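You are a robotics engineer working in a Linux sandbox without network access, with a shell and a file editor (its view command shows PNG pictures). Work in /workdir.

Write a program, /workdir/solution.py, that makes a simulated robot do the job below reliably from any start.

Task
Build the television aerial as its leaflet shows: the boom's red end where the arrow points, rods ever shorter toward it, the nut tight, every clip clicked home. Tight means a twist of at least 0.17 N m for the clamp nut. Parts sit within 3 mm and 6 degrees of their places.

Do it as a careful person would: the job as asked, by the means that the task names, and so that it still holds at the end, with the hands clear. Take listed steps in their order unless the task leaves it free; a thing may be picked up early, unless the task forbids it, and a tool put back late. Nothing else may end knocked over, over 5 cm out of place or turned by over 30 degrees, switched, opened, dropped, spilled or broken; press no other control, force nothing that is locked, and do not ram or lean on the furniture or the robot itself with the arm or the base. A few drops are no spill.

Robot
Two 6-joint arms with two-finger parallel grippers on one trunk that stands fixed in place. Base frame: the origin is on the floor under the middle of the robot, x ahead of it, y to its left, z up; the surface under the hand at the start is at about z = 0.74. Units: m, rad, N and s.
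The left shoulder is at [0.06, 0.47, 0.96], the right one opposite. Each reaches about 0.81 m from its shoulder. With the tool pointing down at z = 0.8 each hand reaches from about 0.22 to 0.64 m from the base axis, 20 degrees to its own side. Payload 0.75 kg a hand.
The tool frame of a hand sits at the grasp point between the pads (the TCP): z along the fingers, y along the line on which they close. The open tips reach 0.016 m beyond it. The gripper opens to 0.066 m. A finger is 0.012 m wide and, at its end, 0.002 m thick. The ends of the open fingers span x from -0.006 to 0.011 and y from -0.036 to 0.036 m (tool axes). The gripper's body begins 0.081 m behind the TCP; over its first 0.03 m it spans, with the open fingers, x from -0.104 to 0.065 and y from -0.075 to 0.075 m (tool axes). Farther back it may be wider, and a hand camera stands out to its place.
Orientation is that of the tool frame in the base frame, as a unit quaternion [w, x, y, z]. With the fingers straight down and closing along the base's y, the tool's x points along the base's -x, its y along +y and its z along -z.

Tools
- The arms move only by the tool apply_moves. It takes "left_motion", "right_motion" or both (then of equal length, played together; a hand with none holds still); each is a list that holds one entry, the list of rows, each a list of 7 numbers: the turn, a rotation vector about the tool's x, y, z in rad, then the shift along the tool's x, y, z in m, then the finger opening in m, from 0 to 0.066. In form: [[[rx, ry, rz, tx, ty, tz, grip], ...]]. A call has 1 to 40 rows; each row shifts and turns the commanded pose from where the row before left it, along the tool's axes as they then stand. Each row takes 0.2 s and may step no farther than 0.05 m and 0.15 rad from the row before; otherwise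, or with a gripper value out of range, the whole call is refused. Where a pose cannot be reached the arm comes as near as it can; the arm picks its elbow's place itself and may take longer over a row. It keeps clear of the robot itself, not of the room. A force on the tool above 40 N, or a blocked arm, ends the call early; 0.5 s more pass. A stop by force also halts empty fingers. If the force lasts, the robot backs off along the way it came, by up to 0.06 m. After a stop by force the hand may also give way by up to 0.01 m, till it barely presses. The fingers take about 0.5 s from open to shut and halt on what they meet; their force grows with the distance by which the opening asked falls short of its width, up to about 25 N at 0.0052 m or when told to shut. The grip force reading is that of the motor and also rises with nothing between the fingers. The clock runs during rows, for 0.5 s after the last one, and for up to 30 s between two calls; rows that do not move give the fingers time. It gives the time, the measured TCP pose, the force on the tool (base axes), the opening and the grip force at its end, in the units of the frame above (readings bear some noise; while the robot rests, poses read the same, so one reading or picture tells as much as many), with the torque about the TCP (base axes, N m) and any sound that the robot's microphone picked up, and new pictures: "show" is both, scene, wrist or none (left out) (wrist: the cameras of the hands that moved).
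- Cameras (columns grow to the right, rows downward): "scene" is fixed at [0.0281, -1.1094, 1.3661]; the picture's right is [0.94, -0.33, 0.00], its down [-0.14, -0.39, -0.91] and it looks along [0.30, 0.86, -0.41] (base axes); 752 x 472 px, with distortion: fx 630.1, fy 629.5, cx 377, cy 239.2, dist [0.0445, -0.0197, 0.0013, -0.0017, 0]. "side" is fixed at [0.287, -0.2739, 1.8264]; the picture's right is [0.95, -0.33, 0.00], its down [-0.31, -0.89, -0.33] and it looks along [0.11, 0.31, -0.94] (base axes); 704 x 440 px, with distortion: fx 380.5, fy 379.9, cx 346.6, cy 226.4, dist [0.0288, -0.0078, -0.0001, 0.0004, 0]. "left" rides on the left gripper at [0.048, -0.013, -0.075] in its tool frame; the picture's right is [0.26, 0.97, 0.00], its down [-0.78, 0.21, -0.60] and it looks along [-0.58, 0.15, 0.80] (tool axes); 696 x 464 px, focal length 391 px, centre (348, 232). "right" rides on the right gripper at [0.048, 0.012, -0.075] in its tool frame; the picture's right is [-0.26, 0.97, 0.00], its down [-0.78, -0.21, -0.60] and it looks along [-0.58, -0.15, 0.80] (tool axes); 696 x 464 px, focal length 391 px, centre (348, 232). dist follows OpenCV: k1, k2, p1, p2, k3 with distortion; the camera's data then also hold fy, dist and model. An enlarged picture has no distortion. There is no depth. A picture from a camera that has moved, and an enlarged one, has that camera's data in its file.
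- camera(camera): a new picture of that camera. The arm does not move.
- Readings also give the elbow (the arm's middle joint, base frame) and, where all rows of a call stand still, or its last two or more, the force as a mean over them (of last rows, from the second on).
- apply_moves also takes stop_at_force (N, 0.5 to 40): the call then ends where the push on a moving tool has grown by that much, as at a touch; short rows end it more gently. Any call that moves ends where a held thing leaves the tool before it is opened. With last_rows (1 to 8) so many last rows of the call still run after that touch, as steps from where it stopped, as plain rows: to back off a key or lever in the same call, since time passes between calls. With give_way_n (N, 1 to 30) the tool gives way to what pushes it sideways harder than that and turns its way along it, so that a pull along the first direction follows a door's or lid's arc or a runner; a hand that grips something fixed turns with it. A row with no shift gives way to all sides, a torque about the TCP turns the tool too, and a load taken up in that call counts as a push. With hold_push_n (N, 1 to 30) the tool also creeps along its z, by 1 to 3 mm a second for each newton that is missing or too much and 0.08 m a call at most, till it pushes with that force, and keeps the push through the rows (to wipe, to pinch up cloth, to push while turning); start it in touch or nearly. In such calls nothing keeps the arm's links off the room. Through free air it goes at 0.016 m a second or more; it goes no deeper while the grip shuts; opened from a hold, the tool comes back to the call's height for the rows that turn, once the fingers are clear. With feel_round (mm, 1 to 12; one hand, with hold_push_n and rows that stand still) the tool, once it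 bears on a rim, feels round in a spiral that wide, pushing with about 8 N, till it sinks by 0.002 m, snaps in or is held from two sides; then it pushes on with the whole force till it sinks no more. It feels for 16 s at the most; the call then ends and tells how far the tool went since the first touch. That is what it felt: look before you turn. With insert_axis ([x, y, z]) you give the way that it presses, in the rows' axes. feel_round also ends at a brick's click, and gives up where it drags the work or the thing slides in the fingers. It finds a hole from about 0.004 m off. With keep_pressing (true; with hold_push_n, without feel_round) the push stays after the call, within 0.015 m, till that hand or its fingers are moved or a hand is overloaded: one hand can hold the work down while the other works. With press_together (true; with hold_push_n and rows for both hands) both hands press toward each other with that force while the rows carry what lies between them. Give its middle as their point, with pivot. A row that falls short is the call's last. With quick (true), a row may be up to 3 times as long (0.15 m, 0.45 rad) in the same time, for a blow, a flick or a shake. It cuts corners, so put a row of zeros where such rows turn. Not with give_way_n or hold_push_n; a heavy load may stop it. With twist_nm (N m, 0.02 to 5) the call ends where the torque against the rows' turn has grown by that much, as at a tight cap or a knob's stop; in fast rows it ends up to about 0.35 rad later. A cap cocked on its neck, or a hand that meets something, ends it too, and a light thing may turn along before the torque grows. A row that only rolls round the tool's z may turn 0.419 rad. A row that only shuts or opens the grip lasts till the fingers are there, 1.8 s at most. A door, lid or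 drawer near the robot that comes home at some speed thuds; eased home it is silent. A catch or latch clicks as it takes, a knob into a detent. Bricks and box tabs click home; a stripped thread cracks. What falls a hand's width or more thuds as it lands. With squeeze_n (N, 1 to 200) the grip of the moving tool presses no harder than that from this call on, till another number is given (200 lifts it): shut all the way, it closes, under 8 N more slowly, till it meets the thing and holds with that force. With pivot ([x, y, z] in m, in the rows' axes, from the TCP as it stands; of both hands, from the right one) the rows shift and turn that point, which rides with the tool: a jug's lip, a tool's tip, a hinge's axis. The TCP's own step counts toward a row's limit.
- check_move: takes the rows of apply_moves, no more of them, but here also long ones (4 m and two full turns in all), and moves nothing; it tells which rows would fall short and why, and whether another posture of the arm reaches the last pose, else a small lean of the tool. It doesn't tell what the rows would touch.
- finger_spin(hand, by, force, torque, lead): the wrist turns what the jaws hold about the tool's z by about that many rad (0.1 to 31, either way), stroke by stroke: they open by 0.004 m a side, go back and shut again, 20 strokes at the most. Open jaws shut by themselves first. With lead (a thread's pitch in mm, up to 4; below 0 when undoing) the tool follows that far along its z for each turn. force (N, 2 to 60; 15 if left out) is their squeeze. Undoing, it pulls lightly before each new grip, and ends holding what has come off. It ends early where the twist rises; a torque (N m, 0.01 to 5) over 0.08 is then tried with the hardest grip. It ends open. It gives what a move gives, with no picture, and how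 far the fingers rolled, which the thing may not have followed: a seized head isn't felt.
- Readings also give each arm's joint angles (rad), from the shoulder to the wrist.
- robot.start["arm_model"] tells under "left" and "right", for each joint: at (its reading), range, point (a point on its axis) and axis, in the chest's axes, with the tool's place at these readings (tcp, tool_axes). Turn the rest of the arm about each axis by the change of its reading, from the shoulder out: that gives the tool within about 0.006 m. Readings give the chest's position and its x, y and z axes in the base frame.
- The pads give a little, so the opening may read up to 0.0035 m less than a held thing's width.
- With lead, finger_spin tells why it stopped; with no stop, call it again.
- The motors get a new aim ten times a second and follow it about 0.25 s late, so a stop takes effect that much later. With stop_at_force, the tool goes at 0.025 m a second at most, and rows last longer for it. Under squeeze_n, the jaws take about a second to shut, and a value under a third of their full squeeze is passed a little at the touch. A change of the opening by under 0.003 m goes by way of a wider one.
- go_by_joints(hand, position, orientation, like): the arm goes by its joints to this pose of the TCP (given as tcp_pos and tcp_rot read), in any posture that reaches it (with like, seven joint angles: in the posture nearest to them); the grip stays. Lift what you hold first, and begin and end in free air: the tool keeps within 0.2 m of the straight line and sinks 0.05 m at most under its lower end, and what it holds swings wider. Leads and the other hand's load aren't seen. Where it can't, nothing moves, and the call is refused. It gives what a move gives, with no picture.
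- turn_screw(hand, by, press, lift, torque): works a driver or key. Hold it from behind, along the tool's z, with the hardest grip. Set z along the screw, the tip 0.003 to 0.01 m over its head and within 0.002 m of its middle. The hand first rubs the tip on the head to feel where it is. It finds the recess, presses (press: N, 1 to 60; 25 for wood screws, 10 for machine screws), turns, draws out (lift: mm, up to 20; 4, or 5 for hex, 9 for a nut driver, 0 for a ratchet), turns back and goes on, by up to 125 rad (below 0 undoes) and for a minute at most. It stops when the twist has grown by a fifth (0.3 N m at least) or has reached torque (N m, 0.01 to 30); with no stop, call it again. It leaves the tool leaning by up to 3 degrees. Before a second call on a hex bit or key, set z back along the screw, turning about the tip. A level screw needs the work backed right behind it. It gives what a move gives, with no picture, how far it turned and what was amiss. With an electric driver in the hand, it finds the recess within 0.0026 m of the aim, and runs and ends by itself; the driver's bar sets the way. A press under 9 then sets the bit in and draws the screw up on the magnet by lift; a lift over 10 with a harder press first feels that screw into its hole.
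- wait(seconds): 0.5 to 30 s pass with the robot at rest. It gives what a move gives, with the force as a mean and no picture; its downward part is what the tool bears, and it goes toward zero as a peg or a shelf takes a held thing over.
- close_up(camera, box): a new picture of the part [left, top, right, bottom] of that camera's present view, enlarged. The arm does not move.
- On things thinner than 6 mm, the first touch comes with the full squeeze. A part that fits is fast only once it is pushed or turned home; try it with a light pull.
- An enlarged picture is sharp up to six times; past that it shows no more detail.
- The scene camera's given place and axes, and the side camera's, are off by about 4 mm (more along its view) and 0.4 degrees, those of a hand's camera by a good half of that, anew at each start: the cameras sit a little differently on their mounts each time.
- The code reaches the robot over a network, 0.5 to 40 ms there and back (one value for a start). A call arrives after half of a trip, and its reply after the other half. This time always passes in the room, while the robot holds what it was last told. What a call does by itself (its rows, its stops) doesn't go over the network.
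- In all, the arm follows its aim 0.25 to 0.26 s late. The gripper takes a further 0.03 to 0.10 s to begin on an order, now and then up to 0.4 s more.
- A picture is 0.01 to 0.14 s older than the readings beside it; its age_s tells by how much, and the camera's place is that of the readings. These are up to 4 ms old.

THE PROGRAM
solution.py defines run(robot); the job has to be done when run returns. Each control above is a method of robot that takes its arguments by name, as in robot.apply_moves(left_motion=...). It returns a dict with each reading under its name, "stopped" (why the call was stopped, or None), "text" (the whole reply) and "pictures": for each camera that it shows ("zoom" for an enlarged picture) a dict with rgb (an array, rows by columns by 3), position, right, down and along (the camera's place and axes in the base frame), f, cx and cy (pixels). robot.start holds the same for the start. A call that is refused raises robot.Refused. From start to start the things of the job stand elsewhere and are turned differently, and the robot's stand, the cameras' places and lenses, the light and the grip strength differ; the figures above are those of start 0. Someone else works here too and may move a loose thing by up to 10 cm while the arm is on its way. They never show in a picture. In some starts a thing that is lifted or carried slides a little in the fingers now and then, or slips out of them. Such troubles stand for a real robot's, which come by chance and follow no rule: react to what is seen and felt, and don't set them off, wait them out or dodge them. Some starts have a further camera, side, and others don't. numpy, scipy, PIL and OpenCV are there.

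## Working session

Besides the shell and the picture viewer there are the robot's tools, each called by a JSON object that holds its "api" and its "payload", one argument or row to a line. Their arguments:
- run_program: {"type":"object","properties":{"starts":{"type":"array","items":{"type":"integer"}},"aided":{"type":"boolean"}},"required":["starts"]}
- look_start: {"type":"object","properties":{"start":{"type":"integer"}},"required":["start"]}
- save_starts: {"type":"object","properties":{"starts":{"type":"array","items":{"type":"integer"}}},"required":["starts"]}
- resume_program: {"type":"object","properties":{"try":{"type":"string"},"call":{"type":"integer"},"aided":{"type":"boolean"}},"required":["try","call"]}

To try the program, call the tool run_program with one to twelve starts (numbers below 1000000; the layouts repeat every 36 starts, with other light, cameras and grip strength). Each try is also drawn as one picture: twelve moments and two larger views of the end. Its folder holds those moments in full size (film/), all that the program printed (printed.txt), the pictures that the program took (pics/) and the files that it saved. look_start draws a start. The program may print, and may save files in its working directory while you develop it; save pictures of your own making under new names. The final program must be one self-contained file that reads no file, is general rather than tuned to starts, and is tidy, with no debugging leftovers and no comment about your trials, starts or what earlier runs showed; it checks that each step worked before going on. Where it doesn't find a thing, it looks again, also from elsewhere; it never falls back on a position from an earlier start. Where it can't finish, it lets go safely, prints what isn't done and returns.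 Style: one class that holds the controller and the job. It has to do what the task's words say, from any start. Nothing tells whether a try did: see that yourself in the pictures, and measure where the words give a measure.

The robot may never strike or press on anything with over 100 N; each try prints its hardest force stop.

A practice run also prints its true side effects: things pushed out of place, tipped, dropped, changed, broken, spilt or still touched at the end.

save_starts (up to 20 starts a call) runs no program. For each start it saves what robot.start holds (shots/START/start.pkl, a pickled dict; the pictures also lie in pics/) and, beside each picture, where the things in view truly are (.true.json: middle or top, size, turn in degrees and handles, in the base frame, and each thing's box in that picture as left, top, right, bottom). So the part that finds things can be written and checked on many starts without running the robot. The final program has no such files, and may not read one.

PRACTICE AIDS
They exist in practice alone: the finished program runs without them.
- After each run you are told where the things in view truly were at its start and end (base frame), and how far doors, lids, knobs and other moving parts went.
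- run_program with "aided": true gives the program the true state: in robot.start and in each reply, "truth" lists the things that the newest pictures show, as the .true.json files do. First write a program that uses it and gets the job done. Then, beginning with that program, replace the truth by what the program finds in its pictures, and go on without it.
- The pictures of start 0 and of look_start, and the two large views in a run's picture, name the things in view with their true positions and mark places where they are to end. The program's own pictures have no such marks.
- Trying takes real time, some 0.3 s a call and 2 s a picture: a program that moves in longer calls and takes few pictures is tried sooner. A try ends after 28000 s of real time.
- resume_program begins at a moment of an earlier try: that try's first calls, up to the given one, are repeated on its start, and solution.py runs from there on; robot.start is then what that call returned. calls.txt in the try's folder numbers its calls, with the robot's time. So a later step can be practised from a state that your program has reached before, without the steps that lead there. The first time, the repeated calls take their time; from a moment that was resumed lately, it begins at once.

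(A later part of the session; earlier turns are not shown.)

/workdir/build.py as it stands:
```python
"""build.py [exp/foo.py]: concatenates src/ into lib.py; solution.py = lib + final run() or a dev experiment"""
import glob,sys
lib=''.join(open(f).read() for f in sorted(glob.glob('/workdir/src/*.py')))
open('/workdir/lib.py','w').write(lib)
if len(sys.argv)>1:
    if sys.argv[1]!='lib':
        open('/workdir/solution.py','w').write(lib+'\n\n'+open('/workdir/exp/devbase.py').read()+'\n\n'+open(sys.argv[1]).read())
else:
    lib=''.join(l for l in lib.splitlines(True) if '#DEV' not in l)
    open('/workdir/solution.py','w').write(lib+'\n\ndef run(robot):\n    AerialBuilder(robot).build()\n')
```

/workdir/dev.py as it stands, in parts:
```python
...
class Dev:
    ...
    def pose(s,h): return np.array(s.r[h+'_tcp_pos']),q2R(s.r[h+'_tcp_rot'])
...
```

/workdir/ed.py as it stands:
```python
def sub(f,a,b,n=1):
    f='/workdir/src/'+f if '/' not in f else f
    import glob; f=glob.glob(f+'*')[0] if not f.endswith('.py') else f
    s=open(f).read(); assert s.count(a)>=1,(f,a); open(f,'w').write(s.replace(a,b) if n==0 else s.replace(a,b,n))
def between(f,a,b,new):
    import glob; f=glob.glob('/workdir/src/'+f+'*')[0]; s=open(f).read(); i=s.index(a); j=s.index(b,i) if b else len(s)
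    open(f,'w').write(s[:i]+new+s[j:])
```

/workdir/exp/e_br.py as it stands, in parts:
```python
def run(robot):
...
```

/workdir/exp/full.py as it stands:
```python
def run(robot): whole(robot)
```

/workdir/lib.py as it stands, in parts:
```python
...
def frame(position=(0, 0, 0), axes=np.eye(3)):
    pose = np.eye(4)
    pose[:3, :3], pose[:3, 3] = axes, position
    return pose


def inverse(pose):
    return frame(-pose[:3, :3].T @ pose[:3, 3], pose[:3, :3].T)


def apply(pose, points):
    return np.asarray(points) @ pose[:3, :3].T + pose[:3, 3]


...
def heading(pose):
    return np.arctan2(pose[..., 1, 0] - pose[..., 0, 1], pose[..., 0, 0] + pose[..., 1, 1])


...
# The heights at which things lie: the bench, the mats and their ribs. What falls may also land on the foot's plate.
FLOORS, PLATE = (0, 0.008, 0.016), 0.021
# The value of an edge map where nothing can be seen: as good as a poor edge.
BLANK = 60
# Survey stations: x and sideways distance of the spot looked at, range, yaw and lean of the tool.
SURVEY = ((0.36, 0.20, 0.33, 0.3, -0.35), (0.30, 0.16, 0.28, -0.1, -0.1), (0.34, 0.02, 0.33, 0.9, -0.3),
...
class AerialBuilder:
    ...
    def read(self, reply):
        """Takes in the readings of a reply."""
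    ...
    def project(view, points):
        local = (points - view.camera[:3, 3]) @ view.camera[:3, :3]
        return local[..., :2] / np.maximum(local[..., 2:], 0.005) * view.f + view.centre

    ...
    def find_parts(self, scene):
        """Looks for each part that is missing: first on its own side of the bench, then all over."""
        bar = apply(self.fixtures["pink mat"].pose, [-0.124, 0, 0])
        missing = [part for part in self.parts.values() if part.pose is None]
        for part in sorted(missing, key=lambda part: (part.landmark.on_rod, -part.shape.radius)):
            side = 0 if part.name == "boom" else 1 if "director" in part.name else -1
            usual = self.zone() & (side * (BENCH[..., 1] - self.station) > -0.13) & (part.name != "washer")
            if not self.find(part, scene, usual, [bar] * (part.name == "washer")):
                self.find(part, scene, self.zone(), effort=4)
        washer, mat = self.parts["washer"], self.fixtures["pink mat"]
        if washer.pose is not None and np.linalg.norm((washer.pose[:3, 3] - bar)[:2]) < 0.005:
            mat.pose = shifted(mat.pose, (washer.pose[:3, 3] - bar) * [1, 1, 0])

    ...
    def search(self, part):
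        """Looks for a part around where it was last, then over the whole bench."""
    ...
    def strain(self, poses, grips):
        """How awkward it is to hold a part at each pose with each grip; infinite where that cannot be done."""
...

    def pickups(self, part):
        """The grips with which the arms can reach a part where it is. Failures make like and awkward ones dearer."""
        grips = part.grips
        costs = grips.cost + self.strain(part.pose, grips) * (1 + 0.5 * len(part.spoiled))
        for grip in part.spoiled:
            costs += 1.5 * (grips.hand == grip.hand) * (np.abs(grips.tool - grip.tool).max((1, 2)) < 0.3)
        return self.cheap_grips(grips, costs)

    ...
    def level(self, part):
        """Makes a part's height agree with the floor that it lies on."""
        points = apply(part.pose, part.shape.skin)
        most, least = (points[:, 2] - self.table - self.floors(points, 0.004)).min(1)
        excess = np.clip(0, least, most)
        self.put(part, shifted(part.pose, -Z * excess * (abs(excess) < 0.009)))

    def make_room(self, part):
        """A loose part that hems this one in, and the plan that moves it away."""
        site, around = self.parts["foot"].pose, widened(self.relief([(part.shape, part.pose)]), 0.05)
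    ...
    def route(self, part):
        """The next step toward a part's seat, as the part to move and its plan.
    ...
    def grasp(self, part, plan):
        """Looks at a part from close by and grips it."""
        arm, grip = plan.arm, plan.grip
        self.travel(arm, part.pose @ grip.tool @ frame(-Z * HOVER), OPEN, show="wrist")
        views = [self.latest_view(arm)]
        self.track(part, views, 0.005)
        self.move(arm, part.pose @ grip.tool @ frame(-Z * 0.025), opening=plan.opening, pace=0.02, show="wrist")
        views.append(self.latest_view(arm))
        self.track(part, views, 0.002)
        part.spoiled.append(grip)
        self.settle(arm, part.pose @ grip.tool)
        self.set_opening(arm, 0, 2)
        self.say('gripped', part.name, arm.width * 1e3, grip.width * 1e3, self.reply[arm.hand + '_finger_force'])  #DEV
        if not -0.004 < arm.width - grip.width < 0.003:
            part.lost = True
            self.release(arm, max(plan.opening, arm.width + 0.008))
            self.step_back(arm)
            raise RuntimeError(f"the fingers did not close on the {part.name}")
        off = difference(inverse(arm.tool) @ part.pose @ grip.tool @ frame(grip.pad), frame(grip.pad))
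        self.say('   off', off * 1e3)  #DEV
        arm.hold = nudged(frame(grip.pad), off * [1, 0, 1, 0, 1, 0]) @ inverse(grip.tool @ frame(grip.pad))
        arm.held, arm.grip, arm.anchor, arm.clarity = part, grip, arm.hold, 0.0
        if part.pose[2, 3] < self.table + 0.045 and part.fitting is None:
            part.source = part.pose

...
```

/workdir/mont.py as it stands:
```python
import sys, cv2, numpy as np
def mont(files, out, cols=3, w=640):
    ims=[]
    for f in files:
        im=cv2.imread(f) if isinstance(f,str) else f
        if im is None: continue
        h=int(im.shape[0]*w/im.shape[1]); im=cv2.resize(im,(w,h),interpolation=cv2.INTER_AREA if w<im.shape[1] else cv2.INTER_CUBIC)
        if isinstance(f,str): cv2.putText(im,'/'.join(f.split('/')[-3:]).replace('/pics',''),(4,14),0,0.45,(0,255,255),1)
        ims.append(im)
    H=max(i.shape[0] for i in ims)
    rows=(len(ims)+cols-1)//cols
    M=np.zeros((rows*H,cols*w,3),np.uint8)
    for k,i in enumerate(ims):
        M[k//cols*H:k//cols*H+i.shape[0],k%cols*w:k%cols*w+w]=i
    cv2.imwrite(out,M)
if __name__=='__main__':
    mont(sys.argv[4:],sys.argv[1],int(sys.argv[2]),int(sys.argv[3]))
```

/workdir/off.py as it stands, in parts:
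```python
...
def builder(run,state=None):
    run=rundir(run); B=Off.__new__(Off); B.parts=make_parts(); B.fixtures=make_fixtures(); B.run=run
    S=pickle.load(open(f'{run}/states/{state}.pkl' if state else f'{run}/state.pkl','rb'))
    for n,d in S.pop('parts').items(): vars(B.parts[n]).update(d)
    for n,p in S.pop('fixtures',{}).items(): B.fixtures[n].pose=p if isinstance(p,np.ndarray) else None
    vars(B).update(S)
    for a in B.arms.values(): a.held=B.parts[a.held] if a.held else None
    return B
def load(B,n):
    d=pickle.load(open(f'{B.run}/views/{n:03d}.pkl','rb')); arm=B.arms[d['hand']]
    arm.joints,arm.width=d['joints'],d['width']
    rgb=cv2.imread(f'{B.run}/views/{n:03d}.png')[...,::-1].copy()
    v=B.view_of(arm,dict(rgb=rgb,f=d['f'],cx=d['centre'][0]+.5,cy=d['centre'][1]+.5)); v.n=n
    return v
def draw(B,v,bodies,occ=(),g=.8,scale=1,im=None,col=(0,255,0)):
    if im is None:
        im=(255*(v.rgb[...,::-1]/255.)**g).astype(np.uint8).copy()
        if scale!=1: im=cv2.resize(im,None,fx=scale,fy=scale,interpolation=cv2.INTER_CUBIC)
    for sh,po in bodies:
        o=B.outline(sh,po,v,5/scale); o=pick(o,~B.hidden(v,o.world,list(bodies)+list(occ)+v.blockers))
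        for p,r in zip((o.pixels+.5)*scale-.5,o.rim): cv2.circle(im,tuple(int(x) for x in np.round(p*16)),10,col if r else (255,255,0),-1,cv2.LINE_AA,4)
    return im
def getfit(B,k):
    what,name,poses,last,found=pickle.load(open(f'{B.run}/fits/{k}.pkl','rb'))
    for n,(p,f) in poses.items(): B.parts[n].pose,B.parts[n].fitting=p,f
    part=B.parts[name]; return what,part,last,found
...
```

View /workdir/tmp/m.png

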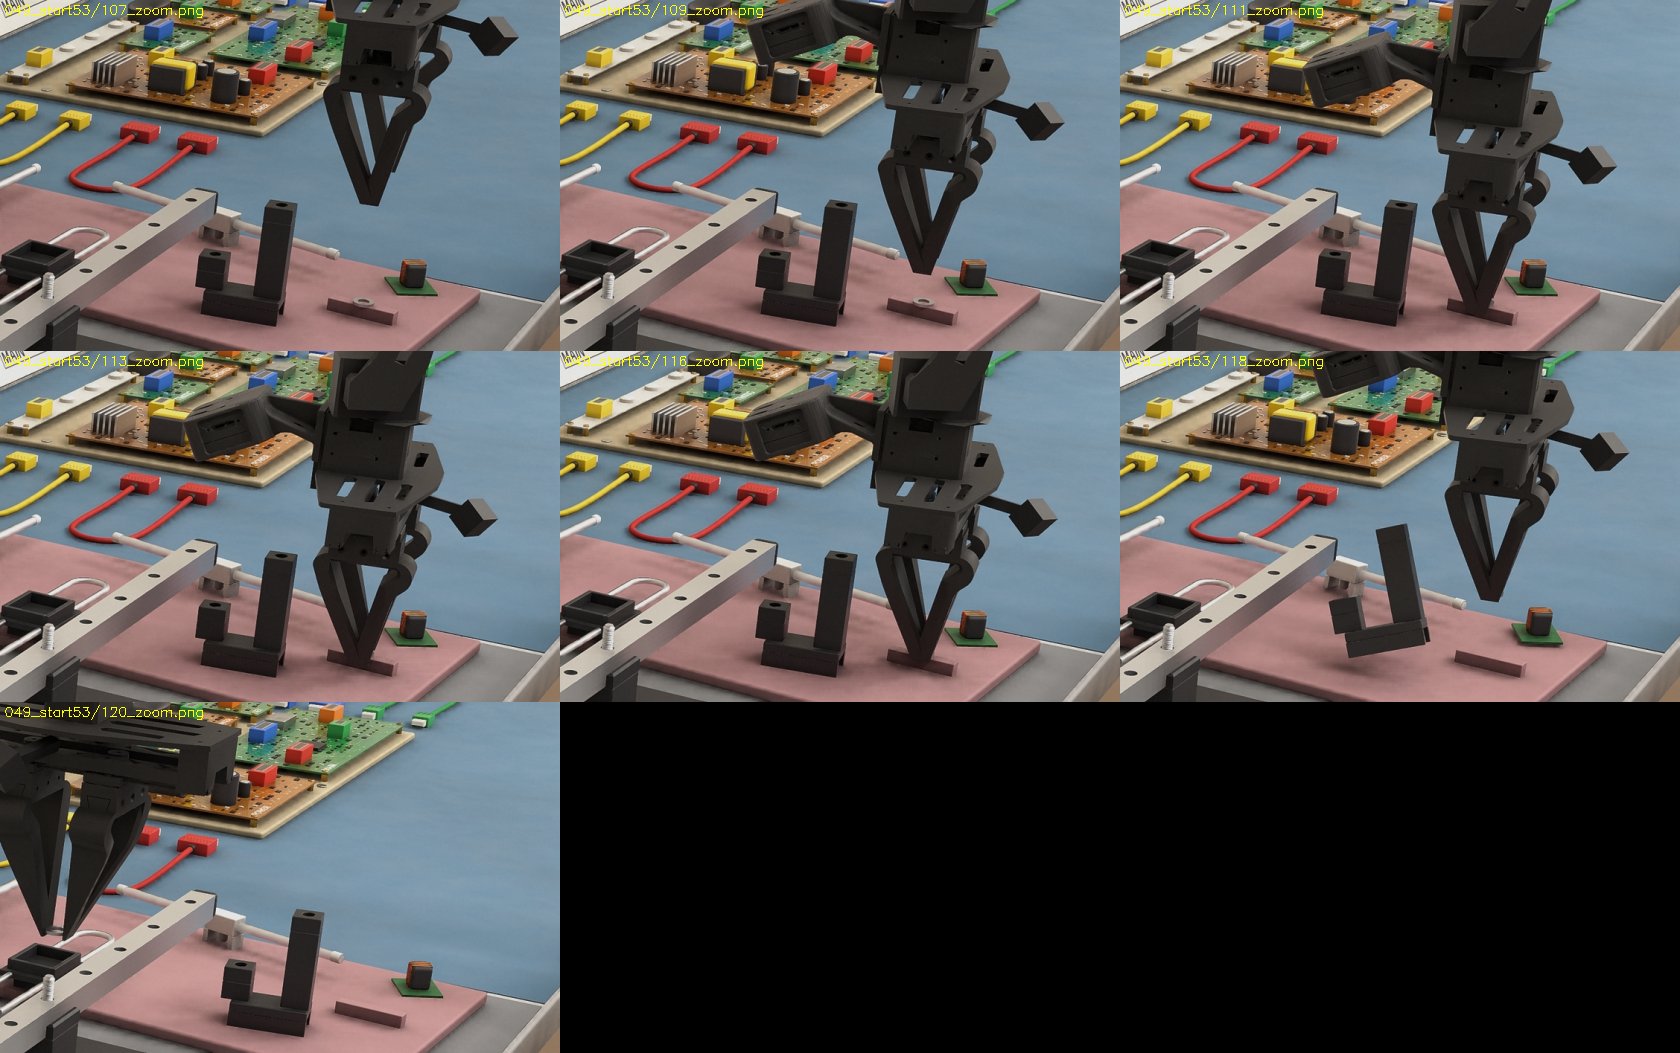

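```bash
cd /workdir && export OMP_NUM_THREADS=1 && cat > tmp/e65.py <<'E'
from ed import *
sub('10_','''FLOORS, PLATE = (0, 0.008, 0.016), 0.021
''','''FLOORS, PLATE = (0, 0.008, 0.016), 0.021
# The top of the pink mat's rib, on which the washer is laid out.
RIB = np.array([-0.124, 0, 0.016])
''')
sub('58_','apply(self.fixtures["pink mat"].pose, [-0.124, 0, 0])','apply(self.fixtures["pink mat"].pose, RIB)')
sub('58_','bar = ','rib = '); sub('58_','[bar]','[rib]'); sub('58_','- bar)','- rib)',0)
sub('60_','''    def pickups(self, part):
        """The grips with which the arms can reach a part where it is. Failures make like and awkward ones dearer."""
        grips = part.grips
        costs = grips.cost + self.strain(part.pose, grips) * (1 + 0.5 * len(part.spoiled))
''','''    def is_on_rib(self, part):
        off = apply(inverse(self.fixtures["pink mat"].pose), part.pose[:3, 3]) - RIB
        return part.name == "washer" and np.all(np.abs(off) < (0.024, 0.006, 0.004))

    def pickups(self, part):
        """The grips with which the arms can reach a part where it is. Failures make like and awkward ones dearer.

        Over the rib the fingers must close square to it, or they lift the mat too."""
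        grips = part.grips
        costs = grips.cost + self.strain(part.pose, grips) * (1 + 0.5 * len(part.spoiled))
        if self.is_on_rib(part):
            costs[np.abs(grips.tool[:, 0, 1]) > 0.01] = np.inf
''')
sub('60_','''        """Makes a part's height agree with the floor that it lies on."""
''','''        """Makes a part's pose agree with the floor that it lies on."""
''')
sub('60_','''(abs(excess) < 0.009)))
''','''(abs(excess) < 0.009)))
        if self.is_on_rib(part):
            part.pose = frame(part.pose[:3, 3], self.fixtures["pink mat"].pose[:3, :3])
''')
sub('70_','-0.004 < arm.width - grip.width < 0.003','-0.004 < arm.width - grip.width < 0.0015')
E
python3 tmp/e65.py 2>&1 || PYTHONPATH=. python3 tmp/e65.py; python3 build.py lib; cat > tmp/t2.py <<'E'
from off import *
import re
ims=[]
for f in sorted(glob.glob('runs/04[68]_start*/log.txt')):
    L=open(f).read().split('\n'); run=os.path.dirname(f)
    for i,l in enumerate(L):
        if 'gripped washer' in l:
            c=int(re.search(r'c(\d+)',l).group(1)); st=sorted(int(os.path.basename(s)[:-4]) for s in glob.glob(run+'/states/*.pkl'))
            B=builder(run,max(s for s in st if s<c)); w=B.parts['washer']
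            m,p=B.route(w); mat=B.fixtures['pink mat']
            print(run[5:],B.is_on_rib(w),m.name,p.rest is None,p.arm.hand,'%.1f'%p.cost,p.opening,np.degrees(heading(mat.pose)).round(1),((w.pose@p.grip.tool)[:3,1]@mat.pose[:3,0]).round(3))
            kk=[int(re.search(r'f(\d+) track',x).group(1)) for x in L[i-9:i] if 'track washer' in x][-1]
            what,part,last,found=getfit(B,kk); v=load(B,last[1][-1])
            im=draw(B,v,[(mat.shape,mat.pose)],scale=2); px=B.project(v,found.pose[:3,3])*2
            ims.append(cv2.getRectSubPix(im,(200,380),(float(px[0]),float(px[1])))); break
mont(ims,'tmp/m.png',8,190)
E
python3 tmp/t2.py
```

```text
046_start10 True washer True right 1.6 0.03 0.4 0.0
046_start40 True washer True right 1.7 0.03 0.5 0.0
046_start43 True washer True right 2.1 0.03 -0.2 0.0
046_start45 True washer True right 1.7 0.03 -0.8 0.0
046_start47 True washer True right 1.6 0.03 -0.2 -0.0
046_start48 True washer True right 1.6 0.03 0.6 -0.0
046_start50 True washer True right 2.2 0.03 0.1 0.0
046_start6 True washer True right 1.7 0.03 0.3 0.0
048_start36 True washer True right 1.8 0.03 0.2 0.0
048_start37 True washer True right 1.8 0.03 0.1 0.0
048_start38 True washer True right 1.7 0.03 0.4 -0.0
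048_start39 True washer True right 1.7 0.03 -0.1 0.0
048_start41 True washer True right 2.8 0.024 0.3 0.0
048_start49 True washer True right 1.7 0.03 0.5 0.0
048_start51 True washer True right 1.6 0.03 1.0 0.0
048_start53 True washer True right 1.7 0.03 -4.1 -0.0
```

View /workdir/tmp/m.png

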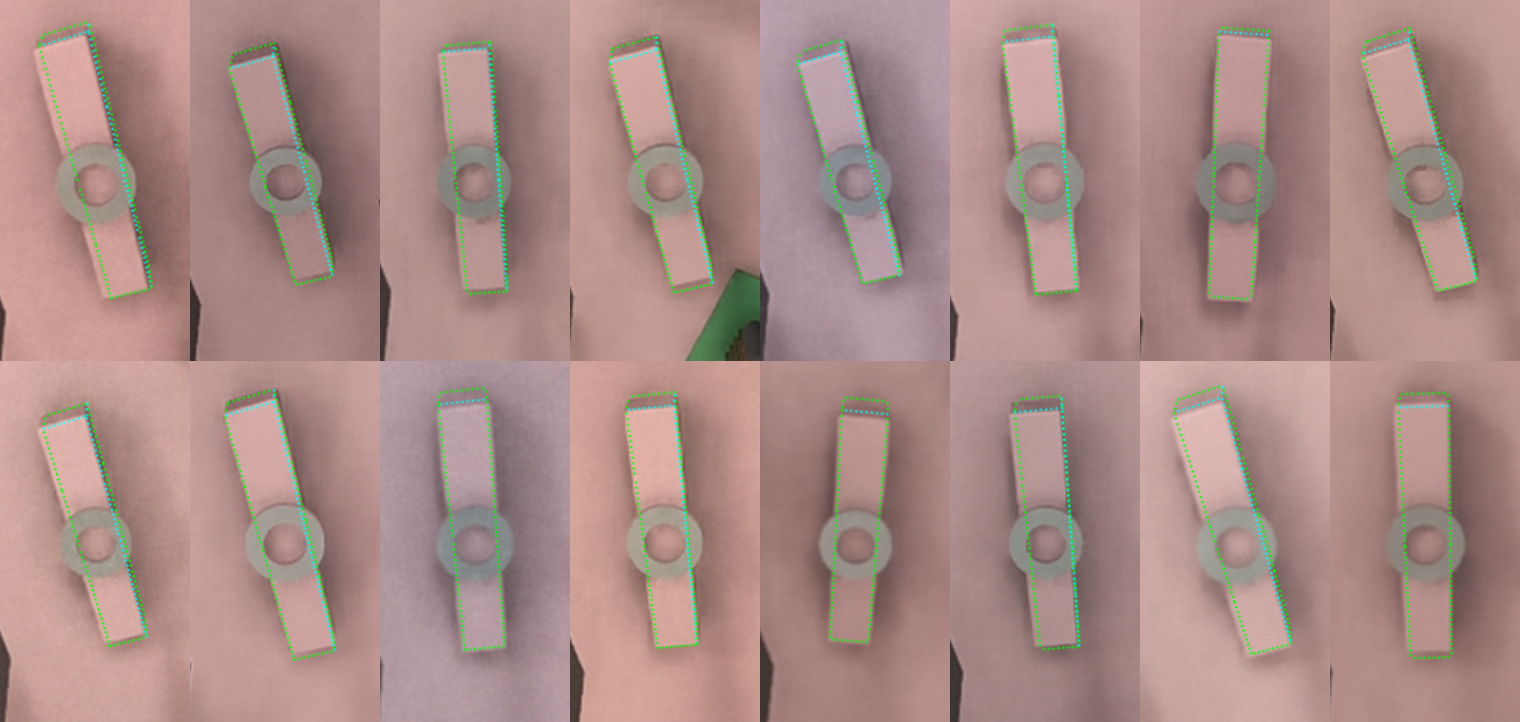

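```bash
cd /workdir && for f in runs/0{38,39,40,41,42,43,44,45,46,47,48}_start*/log.txt; do awk -v f=$f '/gripped/{g=$4" "$5} /thud|left the tool|slipped out/{print substr(f,6,12), $1, g, substr($0,index($0,"]")+2,110)}' $f; done 2>/dev/null | grep -v TROUBLE.the.arm | cut -c1-170; grep -h TROUBLE runs/04[4-8]_start*/log.txt | sed 's/.*TROUBLE //' | sed -E 's/(red|brown|orange|yellow|green|blue|purple|grey) director/director/' | cut -c1-60 | sort | uniq -c | sort -rn
```

```text
038_start11/ [318.3 washer 11 TROUBLE the washer has slipped out of the fingers
038_start14/ [81.9 boom 14.6 TROUBLE the boom has slipped out of the fingers
038_start14/ [83.0 boom 14.6    ROBOT ['stopped in row 3 (left hand): the held thing left the tool; the commanded pose is now the measured 
048_start36/ [88.8 dipole 37.8    ROBOT ['heard: thud', 'stopped in row 9 (right hand): the held thing left the tool; the commanded pose is n
048_start41/ [215.4 foot 31.9    ROBOT ['stopped in row 7 (right hand): the held thing left the tool; the commanded pose is now the measured
048_start41/ [356.4 washer 12.2    ROBOT ['heard: thud', 'stopped in row 20 (right hand): the held thing left the tool; the commanded pose is 
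     13 the fingers did not close on the director
     11 the foot is not where it was
      9 no arm can get at the bracket
      6 the dipole is not where it was
      6 the cover is not where it was
      4 the director is not where it was
      4 the dipole is nowhere to be seen
      4 no arm can get at the cover
      2 the fingers did not close on the cover
      2 the balun is not where it was
      2 the arm was stopped: stopped in row 6 (left hand): the force
      2 the arm was stopped: stopped in row 4 (right hand): the forc
      1 the nut is not where it was
      1 the director is not in the fingers as it should be
      1 the bracket is not where it was
      1 the arm was stopped: stopped in row 9 (right hand): the held
      1 the arm was stopped: stopped in row 7 (right hand): the held
      1 the arm was stopped: stopped in row 20 (right hand): the hel
      1 the arm was stopped: stopped in row 2 (left hand): the force
      1 no arm can get at the boom
```

```bash
cd /workdir && grep -c TROUBLE runs/04[4-8]_start*/log.txt | tr '\n' ' ' | sed 's/runs\///g; s/\/log.txt//g'; echo; grep TROUBLE runs/04[68]_start*/log.txt | grep -v "start41\|start53" | cut -c1-150; grep -B12 -A8 "thud" runs/048_start36/log.txt | cut -c1-150; grep -B6 -A8 "left the tool" runs/048_start41/log.txt | head -18 | cut -c1-150
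```

```text
044_start10:1 044_start11:1 044_start12:0 044_start14:0 044_start4:2 044_start7:0 044_start8:10 044_start9:1 045_start15:0 045_start16:1 045_start18:0 045_start19:1 045_start40:12 045_start5:0 045_start6:10 045_start8:3 046_start10:0 046_start40:0 046_start43:0 046_start45:1 046_start47:0 046_start48:1 046_start50:4 046_start6:0 047_start40:0 048_start36:1 048_start37:1 048_start38:0 048_start39:0 048_start41:13 048_start49:0 048_start51:0 048_start53:10 
runs/046_start45/log.txt:[1011.4 c564] TROUBLE the foot is not where it was
runs/046_start48/log.txt:[940.7 c506] TROUBLE the balun is not where it was
runs/046_start50/log.txt:[205.4 c72] TROUBLE the nut is not where it was
runs/046_start50/log.txt:[816.3 c390] TROUBLE the fingers did not close on the orange director
runs/046_start50/log.txt:[1030.4 c510] TROUBLE the foot is not where it was
runs/046_start50/log.txt:[1087.4 c534] TROUBLE the foot is not where it was
runs/048_start36/log.txt:[88.8 c23] TROUBLE the arm was stopped: stopped in row 9 (right hand): the held thing left the tool; the commanded pose is no
runs/048_start37/log.txt:[1096.0 c618] TROUBLE the foot is not where it was
[40.7 c15]  f20 find purple director v [22, 0] 0.57 of 76 [0.]
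[40.7 c15]  f21 find grey director v [8, 16] 0.58 of 64 [0.]
[40.7 c15] MISSING []
[40.7 c15] SAVED  real 112 cpu 44 MB 491
[40.7 c15] shift dipole right 3.94 [ 436.1 -287.8  747.4] 2.64
[78.4 c17]  f22 track dipole v [28] 0.63 of 494 [-0.2 -0.3  1.3  3.1 -2.8  2.4]
[79.8 c18]  f23 track dipole v [28, 29] 0.61 of 646 [ 0.3 -0.  -0.7  5.1 -0.2 -2. ]
[81.7 c19]    settle [-0.1 -0.   2.1  3.9 -2.3 -2.2] -1.9
[83.2 c20]    settle [-0.3  0.6 -0.3 -1.9  1.4  8.4] -2.1
[84.8 c21] gripped dipole 37.8 39 33.1
[84.8 c21]    off [-0.3 -0.2  0.4  0.  -0.4 -7.7]
[86.3 c22]  f24 hold dipole v [30] 0.58 of 751 [-0.6  0.2 -0.2  3.5  4.5 -3.7]
[88.8 c23]    ROBOT ['heard: thud', 'stopped in row 9 (right hand): the held thing left the tool; the commanded pose is now the measured one']
[88.8 c23] TROUBLE the arm was stopped: stopped in row 9 (right hand): the held thing left the tool; the commanded pose is now the measured one
[88.8 c23] SAVED  real 147 cpu 45 MB 491
[106.5 c31]  f25 find dipole v [33, 34] 0.63 of 248 [0.]
[106.5 c31] shift dipole right 2.63 [ 436.1 -287.8  747.4] -177
[120.8 c32]  f26 track dipole v [36] 0.63 of 561 [ 0.2  0.4  1.3  2.4 -0.1 -2.8]
[122.2 c33]  f27 track dipole v [36, 37] 0.61 of 699 [ 0.2 -0.1 -0.6  3.1 -0.4 -0.9]
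[124.3 c34]    settle [-0.   0.2  0.9  2.4  0.2 -0.7] -1.4
[125.4 c35] gripped dipole 41.8 43 33
[198.7 c64]  f42 track foot v [50, 51] 0.67 of 676 [ 0.2 -0.3  0.5  0.5 -1.8  0.8]
[200.7 c65]    settle [-1.8 -0.7 -0.7 -2.4  3.1 -2.3] -1
[202.3 c66]    settle [ 1.1 -0.   2.1 -1.2 -0.6  3.6] -2
[203.7 c67]    settle [-0.2 -0.9 -1.7 -3.   2.   1.7] -0.7
[204.8 c68] gripped foot 31.9 32 22.1
[204.8 c68]    off [-1.2  0.7  1.2 -2.3 -0.5 -1.7]
[215.4 c70]    ROBOT ['stopped in row 7 (right hand): the held thing left the tool; the commanded pose is now the measured one']
[215.4 c70] TROUBLE the arm was stopped: stopped in row 7 (right hand): the held thing left the tool; the commanded pose is now the measured one
[215.4 c70] SAVED  real 370 cpu 64 MB 492
[233.9 c78]  f43 find foot v [55, 56] 0.69 of 421 [0.]
[233.9 c78] shift foot right 5.82 [ 440.  -100.   739.3] 85
[241.9 c79]  f44 track foot v [57] 0.69 of 533 [ 0.6 -0.   0.1 -0.7  4.2  0.9]
[243.5 c80]  f45 track foot v [57, 58] 0.66 of 627 [-0.1  0.3  0.7  3.1  2.8 -0.7]
[245.3 c81]    settle [ 0.9  1.2  1.2  4.9  0.2 -5.6] -1.8
[246.9 c82]    settle [-0.3 -0.2 -3.4  0.3  2.2  0.7] -1.4
[248.6 c83]    settle [-0.1 -0.5  0.6 -1.   0.3 -0.1] 0.9
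--
[345.2 c138]  f80 track washer v [79, 80] 0.66 of 65 [ 0.2  0.2  0.3  0.  -0.  -2.3]
```

```bash
cd /workdir && export OMP_NUM_THREADS=1; for r in 046_start45 046_start50 048_start37; do echo == $r; grep -B5 -A3 "TROUBLE the foot" runs/$r/log.txt | cut -c1-140; done; grep -B8 -A3 "did not close" runs/046_start50/log.txt | cut -c1-140
```

```text
== 046_start45
[1009.6 c562]  f322 hold bracket v [224] 0.67 of 597 [-0.   0.   0.  -0.2 -0.7 -0.2]
[1009.6 c562]  f323 track foot v [223, 224] 0.40 of 278 [-0.3  1.8 -0.9 12.1  3.4  3.9]
[1009.6 c562] sight bracket [-0.1  0.3  8.6 -9.5  9.2 -3.7]
[1011.4 c564]  f324 hold bracket v [225] 0.67 of 594 [ 0.  -0.   0.   0.1  0.7  0.2]
[1011.4 c564]  f325 track foot v [225] 0.31 of 259 [ 0.  -0.3  0.1  1.8 -7.  10.8]
[1011.4 c564] TROUBLE the foot is not where it was
[1011.4 c564] SAVED  real 1276 cpu 78 MB 521
[1023.8 c572]  f326 track bracket v [226] 0.71 of 371 [0.3 0.1 1.6 1.2 2.8 5. ]
[1036.6 c577]  f327 find foot v [230, 231] 0.61 of 1584 [0.]
== 046_start50
[1027.6 c508]  f255 hold grey director v [202] 0.49 of 175 [ 0.1 -0.  -0.1 -1.7  2.4 -0.6]
[1027.6 c508]  f256 track foot v [201, 202] 0.56 of 576 [-0.3 -0.2  0.1  0.5 -0.   0.5]
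[1027.6 c508] sight grey director [ 0.6 -1.  19.   2.2 -2.7 -1.3]
[1030.4 c510]  f257 hold grey director v [203] 0.50 of 174 [-0.1  0.1  0.1 -0.2 -2.1  0.7]
[1030.4 c510]  f258 track foot v [202, 203] 0.29 of 523 [ 0.2  0.5 -0.7  8.8 -1.6  4.8]
[1030.4 c510] TROUBLE the foot is not where it was
[1030.4 c510] SAVED  real 1210 cpu 101 MB 500
[1042.3 c518]  f259 track grey director v [204] 0.52 of 137 [-0.2 -1.3  0.5 -0.2  0.6  6.9]
[1054.8 c523]  f260 find foot v [208, 209] 0.59 of 1165 [0.]
--
[1084.8 c532]  f266 hold grey director v [214] 0.51 of 184 [  0.1  -0.    0.    1.3 -11.9   0.9]
[1084.8 c532]  f267 track foot v [213, 214] 0.54 of 586 [-0.1 -0.2  0.7 -0.8  0.8  0.1]
[1084.8 c532] sight grey director [ 0.  -0.5 16.9  9.9 -1.2 -0.6]
[1087.4 c534]  f268 hold grey director v [215] 0.49 of 184 [-0.1  0.   0.1  0.  -2.3  1.9]
[1087.4 c534]  f269 track foot v [214, 215] 0.30 of 489 [ 0.6  0.7 -0.2  0.9 -1.9  5.7]
[1087.4 c534] TROUBLE the foot is not where it was
[1087.4 c534] SAVED  real 1272 cpu 112 MB 500
[1102.7 c542]  f270 track grey director v [216] 0.54 of 142 [ 1.  -0.6  0.1 -0.5  0.3 -0.2]
[1117.5 c547]  f271 find foot v [220, 221] 0.59 of 1157 [0.]
== 048_start37
[1092.9 c616]  f335 track foot v [231] 0.39 of 366 [  0.6  -2.2  -2.2 -22.9  -2.9  -5. ]
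[1092.9 c616] sight bracket [  0.4  -0.8  15.6   2.  -21.5   4.4]
[1096.0 c618]  f336 hold bracket v [232] 0.67 of 591 [ 0.1  0.  -0.1 -0.3  0.  -0.2]
[1096.0 c618]  f337 track foot v [231, 232] 0.26 of 399 [ 0.3  2.1 -1.2 -0.9 -0.7  3.5]
[1096.0 c618]  f338 track foot v [232] 0.33 of 416 [-1.4  7.7  1.3 33.5 24.9  8.5]
[1096.0 c618] TROUBLE the foot is not where it was
[1096.0 c618] SAVED  real 1603 cpu 101 MB 512
[1108.7 c626]  f339 track bracket v [233] 0.75 of 397 [ 0.5  1.2  0.6  1.7 -0.5  4.3]
[1125.8 c632]  f340 find foot v [237, 238] 0.60 of 1222 [0.]
[801.2 c381]  f180 track orange director v [146] 0.22 of 149 [  2.5   3.6  -4.9   2.4   1.7 126.5]
[801.2 c381] SAVED  real 919 cpu 82 MB 500
[801.2 c381] seat orange director left 1.9 [ 25.7  -2.8 -96.6]
[805.1 c382]  f181 track orange director v [147] 0.55 of 145 [ -1.4  -4.   -1.5  -1.   -3.1 -65.4]
[806.5 c383]  f182 track orange director v [147, 148] 0.46 of 177 [ 0.1  0.2 -3.3  1.6 -0.6 -2.7]
[808.5 c384]    settle [ 0.1  0.7 -1.3  3.8 -1.7  2.1] -0.2
[810.0 c385]    settle [-0.3  0.1  0.1  1.   0.6  2.1] -0.5
[811.2 c386] gripped orange director 18 12 25
[816.3 c390] TROUBLE the fingers did not close on the orange director
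[816.3 c390] SAVED  real 933 cpu 82 MB 500
[827.4 c395]  f183 find orange director v [150, 154] 0.61 of 158 [0.]
[827.4 c395] shift orange director left 13.5 [501.9 435.1 745.4] -89.7
```

```bash
cd /workdir && export OMP_NUM_THREADS=1; grep -n -A32 "seat bracket" runs/048_start37/log.txt | cut -c1-140 | head -64; python3 off.py 048_start37 f333 f335 f337 f338
```

```text
613:[1052.7 c588] seat bracket right 3.98 [  4.7  38.5 -92.2]
614-[1060.7 c590]  f316 track bracket v [221] 0.76 of 430 [ -0.8  -1.9  -0.9  -5.4   3.7 -26.1]
615-[1062.2 c591]  f317 track bracket v [221, 222] 0.72 of 562 [ 0.4  0.   0.5 -1.9  1.  -1.2]
616-[1064.1 c592]    settle [ 1.1 -1.5 -1.7 -1.1 -3.9  2.5] 0.2
617-[1065.6 c593]    settle [ 0.1 -2.1  0.6 -0.4  0.2 -1. ] 0.4
618-[1067.1 c594]    settle [ 0.6 -1.3  2.6 -0.7 -0.8  0.5] -2.1
619-[1068.7 c595]    settle [ 3.5  0.7  2.9  4.4 -8.7 -1.5] -0.9
620-[1070.2 c596]    settle [ 0.1 -1.2  0.6  1.7  3.2 -2.7] -2.9
621-[1071.3 c597] gripped bracket 22.2 23 32.9
622-[1071.3 c597]    off [-0.5 -1.8 -0.9  2.8 -0.8  2. ]
623-[1072.9 c598]  f318 hold bracket v [223] 0.65 of 589 [  0.2   0.1  -0.6 -11.3   3.1   3.8]
624-[1076.9 c600]  f319 hold bracket v [224] 0.70 of 592 [ 0.2 -0.   0.1  0.4  3.6 -0.8]
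625-[1076.9 c600]  f320 track foot v [224] 0.41 of 446 [ 0.7 -1.  -2.  -6.5 -6.7  0.8]
626-[1076.9 c600] sight bracket [  1.1   2.9  32.4   1.5 -10.8   5.8]
627-[1078.3 c602]  f321 hold bracket v [225] 0.68 of 593 [-0.   0.   0.  -0.  -0.3  0.3]
628-[1078.3 c602]  f322 track foot v [224, 225] 0.50 of 389 [-0.   0.2 -0.6 -0.4  1.6 -1.2]
629-[1078.3 c602] sight bracket [ 0.1 -1.5 18.4 -8.9 -4.5 -0.5]
630-[1081.2 c604]  f323 hold bracket v [226] 0.67 of 586 [-0.   0.   0.  -0.3  0.6 -0.4]
631-[1081.2 c604]  f324 track foot v [225, 226] 0.45 of 375 [ 0.6  1.7  1.  15.4  0.1  1. ]
632-[1081.2 c604] sight bracket [  0.2  -3.1   9.2 -14.2   8.   -2.7]
633-[1084.1 c607]  f325 hold bracket v [227] 0.68 of 592 [ 0.  -0.  -0.   0.7 -0.4  0.7]
634-[1084.1 c607]  f326 track foot v [226, 227] 0.42 of 378 [ -0.4   0.6  -1.2 -11.4   3.1   1.1]
635-[1084.1 c607] sight bracket [ -2.2  -2.3  17.5  -5.8 -12.6   4.4]
636-[1085.6 c609]  f327 hold bracket v [228] 0.68 of 593 [ 0.   0.  -0.  -0.3  0.1 -0.2]
637-[1085.6 c609]  f328 track foot v [227, 228] 0.45 of 376 [-0.   0.   0.1 -1.9 -2.2  0.2]
638-[1085.6 c609] sight bracket [-0.8 -0.5 15.8 -3.8 -2.9  0.2]
639-[1088.4 c611]  f329 hold bracket v [229] 0.67 of 592 [-0.   0.   0.1  0.2 -0.2  0.1]
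640-[1088.4 c611]  f330 track foot v [228, 229] 0.41 of 391 [ 0.7  2.9 -0.5  8.4  4.   1.9]
641-[1088.4 c611] sight bracket [ -1.2   0.3   8.  -10.2   2.7   0. ]
642-[1090.3 c613]  f331 hold bracket v [230] 0.66 of 588 [ 0.2  0.  -0.1  0.   1.5  0.1]
643-[1090.3 c613]  f332 track foot v [230] 0.36 of 413 [-0.2  2.7  1.1 17.8  2.5  1.3]
644-[1090.3 c613] sight bracket [ -2.6   0.6   8.9 -14.9  21.8  -3.2]
645-[1092.9 c616]  f333 hold bracket v [231] 0.68 of 594 [-0.1 -0.   0.1  0.1 -0.8 -0.1]
--
657:[1125.8 c632] seat bracket right 6.17 [  4.4  37.6 -92.6]
658-[1147.7 c634]  f341 track bracket v [239] 0.77 of 439 [ 1.  -0.  -1.3 -0.6 -4.4 -2.5]
659-[1149.3 c635]  f342 track bracket v [239, 240] 0.71 of 532 [ 0.   0.2  0.9  0.5  5.4 -1.1]
660-[1151.3 c636]    settle [ 1.7  1.   3.1 -0.  -1.5 -2.9] -1.6
661-[1152.9 c637]    settle [ 1.1  1.   1.3  2.5 -0.4 -3.7] -3.4
662-[1154.0 c638] gripped bracket 22.2 23 33
663-[1154.0 c638]    off [-1.6  0.3 -0.2 -0.3 -1.1  4.1]
664-[1155.5 c639]  f343 hold bracket v [241] 0.65 of 586 [ 0.4 -0.  -0.9  3.4  4.2  4.7]
665-[1159.6 c641]  f344 hold bracket v [242] 0.71 of 586 [ 0.1 -0.   0.1  2.2  1.1 -3.9]
666-[1159.6 c641]  f345 track foot v [242] 0.46 of 435 [ 0.4 -1.  -1.2  4.7 -4.3  0.6]
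667-[1159.6 c641] sight bracket [  0.   -2.6  37.7 -10.8  -2.5   4.2]
668-[1161.0 c643]  f346 hold bracket v [243] 0.69 of 585 [ 0.   0.  -0.  -0.1  0.4  0. ]
669-[1161.0 c643]  f347 track foot v [242, 243] 0.46 of 402 [-0.2  0.3 -0.4 -0.8 -0.4  0.1]
670-[1161.0 c643] sight bracket [ 0.2 -1.2 19.1 -6.6 -6.9 -0.5]
671-[1164.1 c645]  f348 hold bracket v [244] 0.67 of 583 [-0.1  0.   0.1 -0.5 -0.3 -0.4]
672-[1164.1 c645]  f349 track foot v [243, 244] 0.48 of 372 [ 0.6 -0.3  0.5  3.1  0.5 -0.7]
673-[1164.1 c645] sight bracket [  2.5  -0.4   6.3 -10.5 -11.4   0.4]
674-[1167.2 c648]  f350 hold bracket v [245] 0.70 of 583 [ 0.  -0.  -0.1  0.8  0.1  0.7]
675-[1167.2 c648]  f351 track foot v [244, 245] 0.47 of 402 [-0.1  0.4 -0.2 -2.2 -0.2 -0.7]
676-[1167.2 c648] sight bracket [ 0.1 -1.7 19.8 -2.9 -8.4 -5.6]
677-[1168.6 c650]  f352 hold bracket v [246] 0.68 of 586 [-0.  -0.   0.   0.1 -0.5  0.1]
678-[1168.6 c650]  f353 track foot v [245, 246] 0.51 of 374 [-0.3 -0.1  0.2 -1.3 -2.   1.7]
679-[1168.6 c650] sight bracket [ 0.5 -0.7 14.5 -4.8 -0.3  3.6]
680-[1171.3 c652]  f354 hold bracket v [247] 0.66 of 585 [-0.  -0.  -0.   0.5 -0.8 -0.1]
681-[1171.3 c652]  f355 track foot v [246, 247] 0.48 of 389 [ 0.5  0.2  0.3  1.1  2.4 -1.4]
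682-[1171.3 c652] sight bracket [-0.4 -0.2  1.1 -7.8 -3.6 -4.8]
683-[1173.2 c653]    ROBOT ['heard: snap']
684-[1177.3 c657]  f356 track foot v [248] 0.61 of 1516 [-0.6 -0.3  0.5  1.4  0.4  2. ]
685-[1177.3 c657]  f357 check bracket v [248] 0.72 of 430 [-0.3 -0.1  0.  -1.7  6.5 -5.8]
686-[1177.3 c657] DONE bracket
```

View /workdir/tmp/m.png

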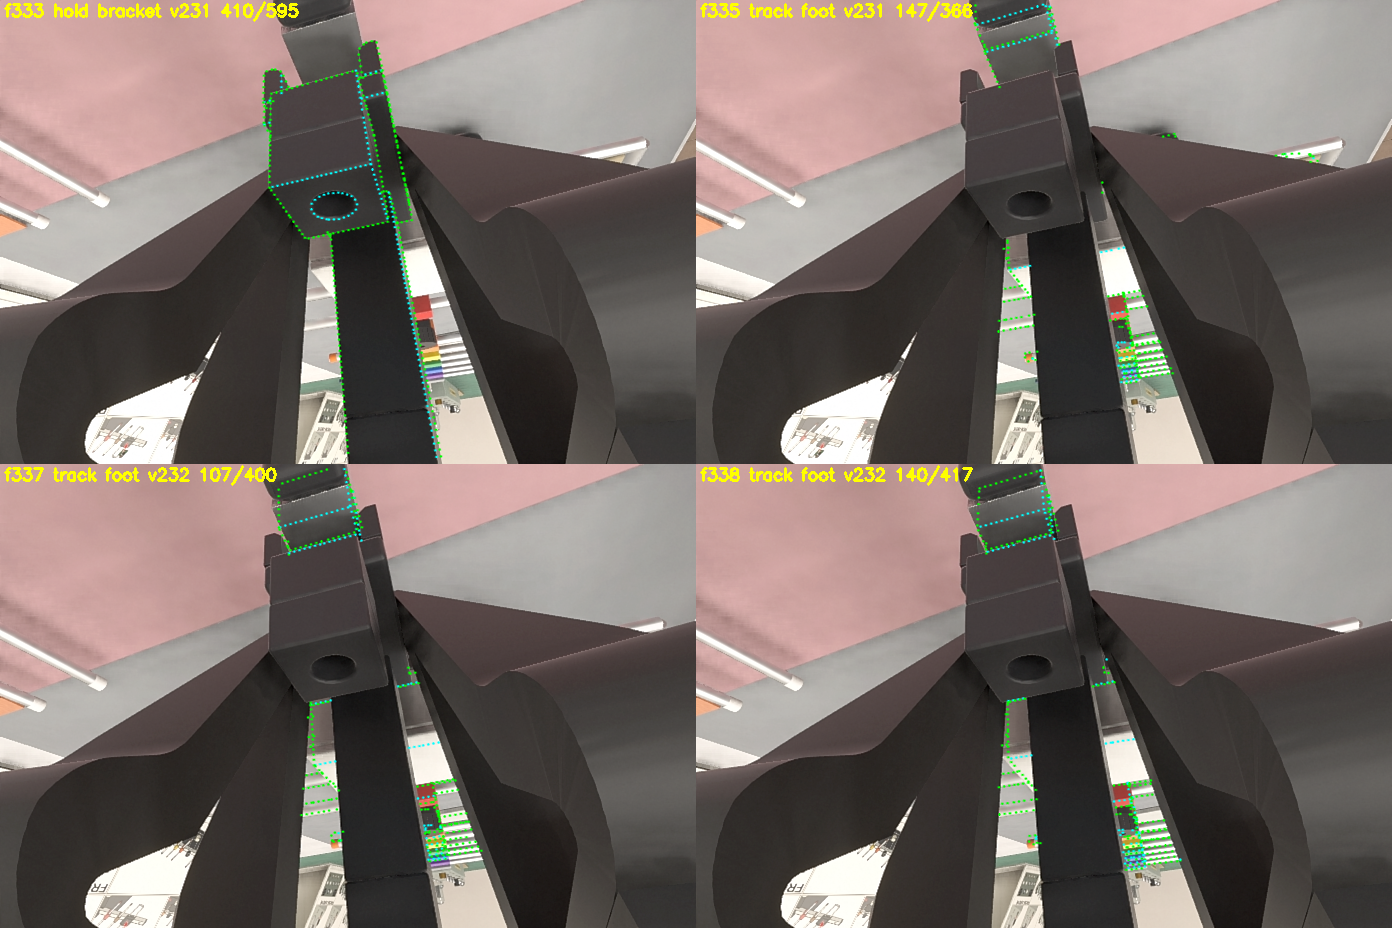

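```bash
cd /workdir && cp -r src tmp/src_0415 && python3 build.py exp/full.py
```

```text
(no output)
```

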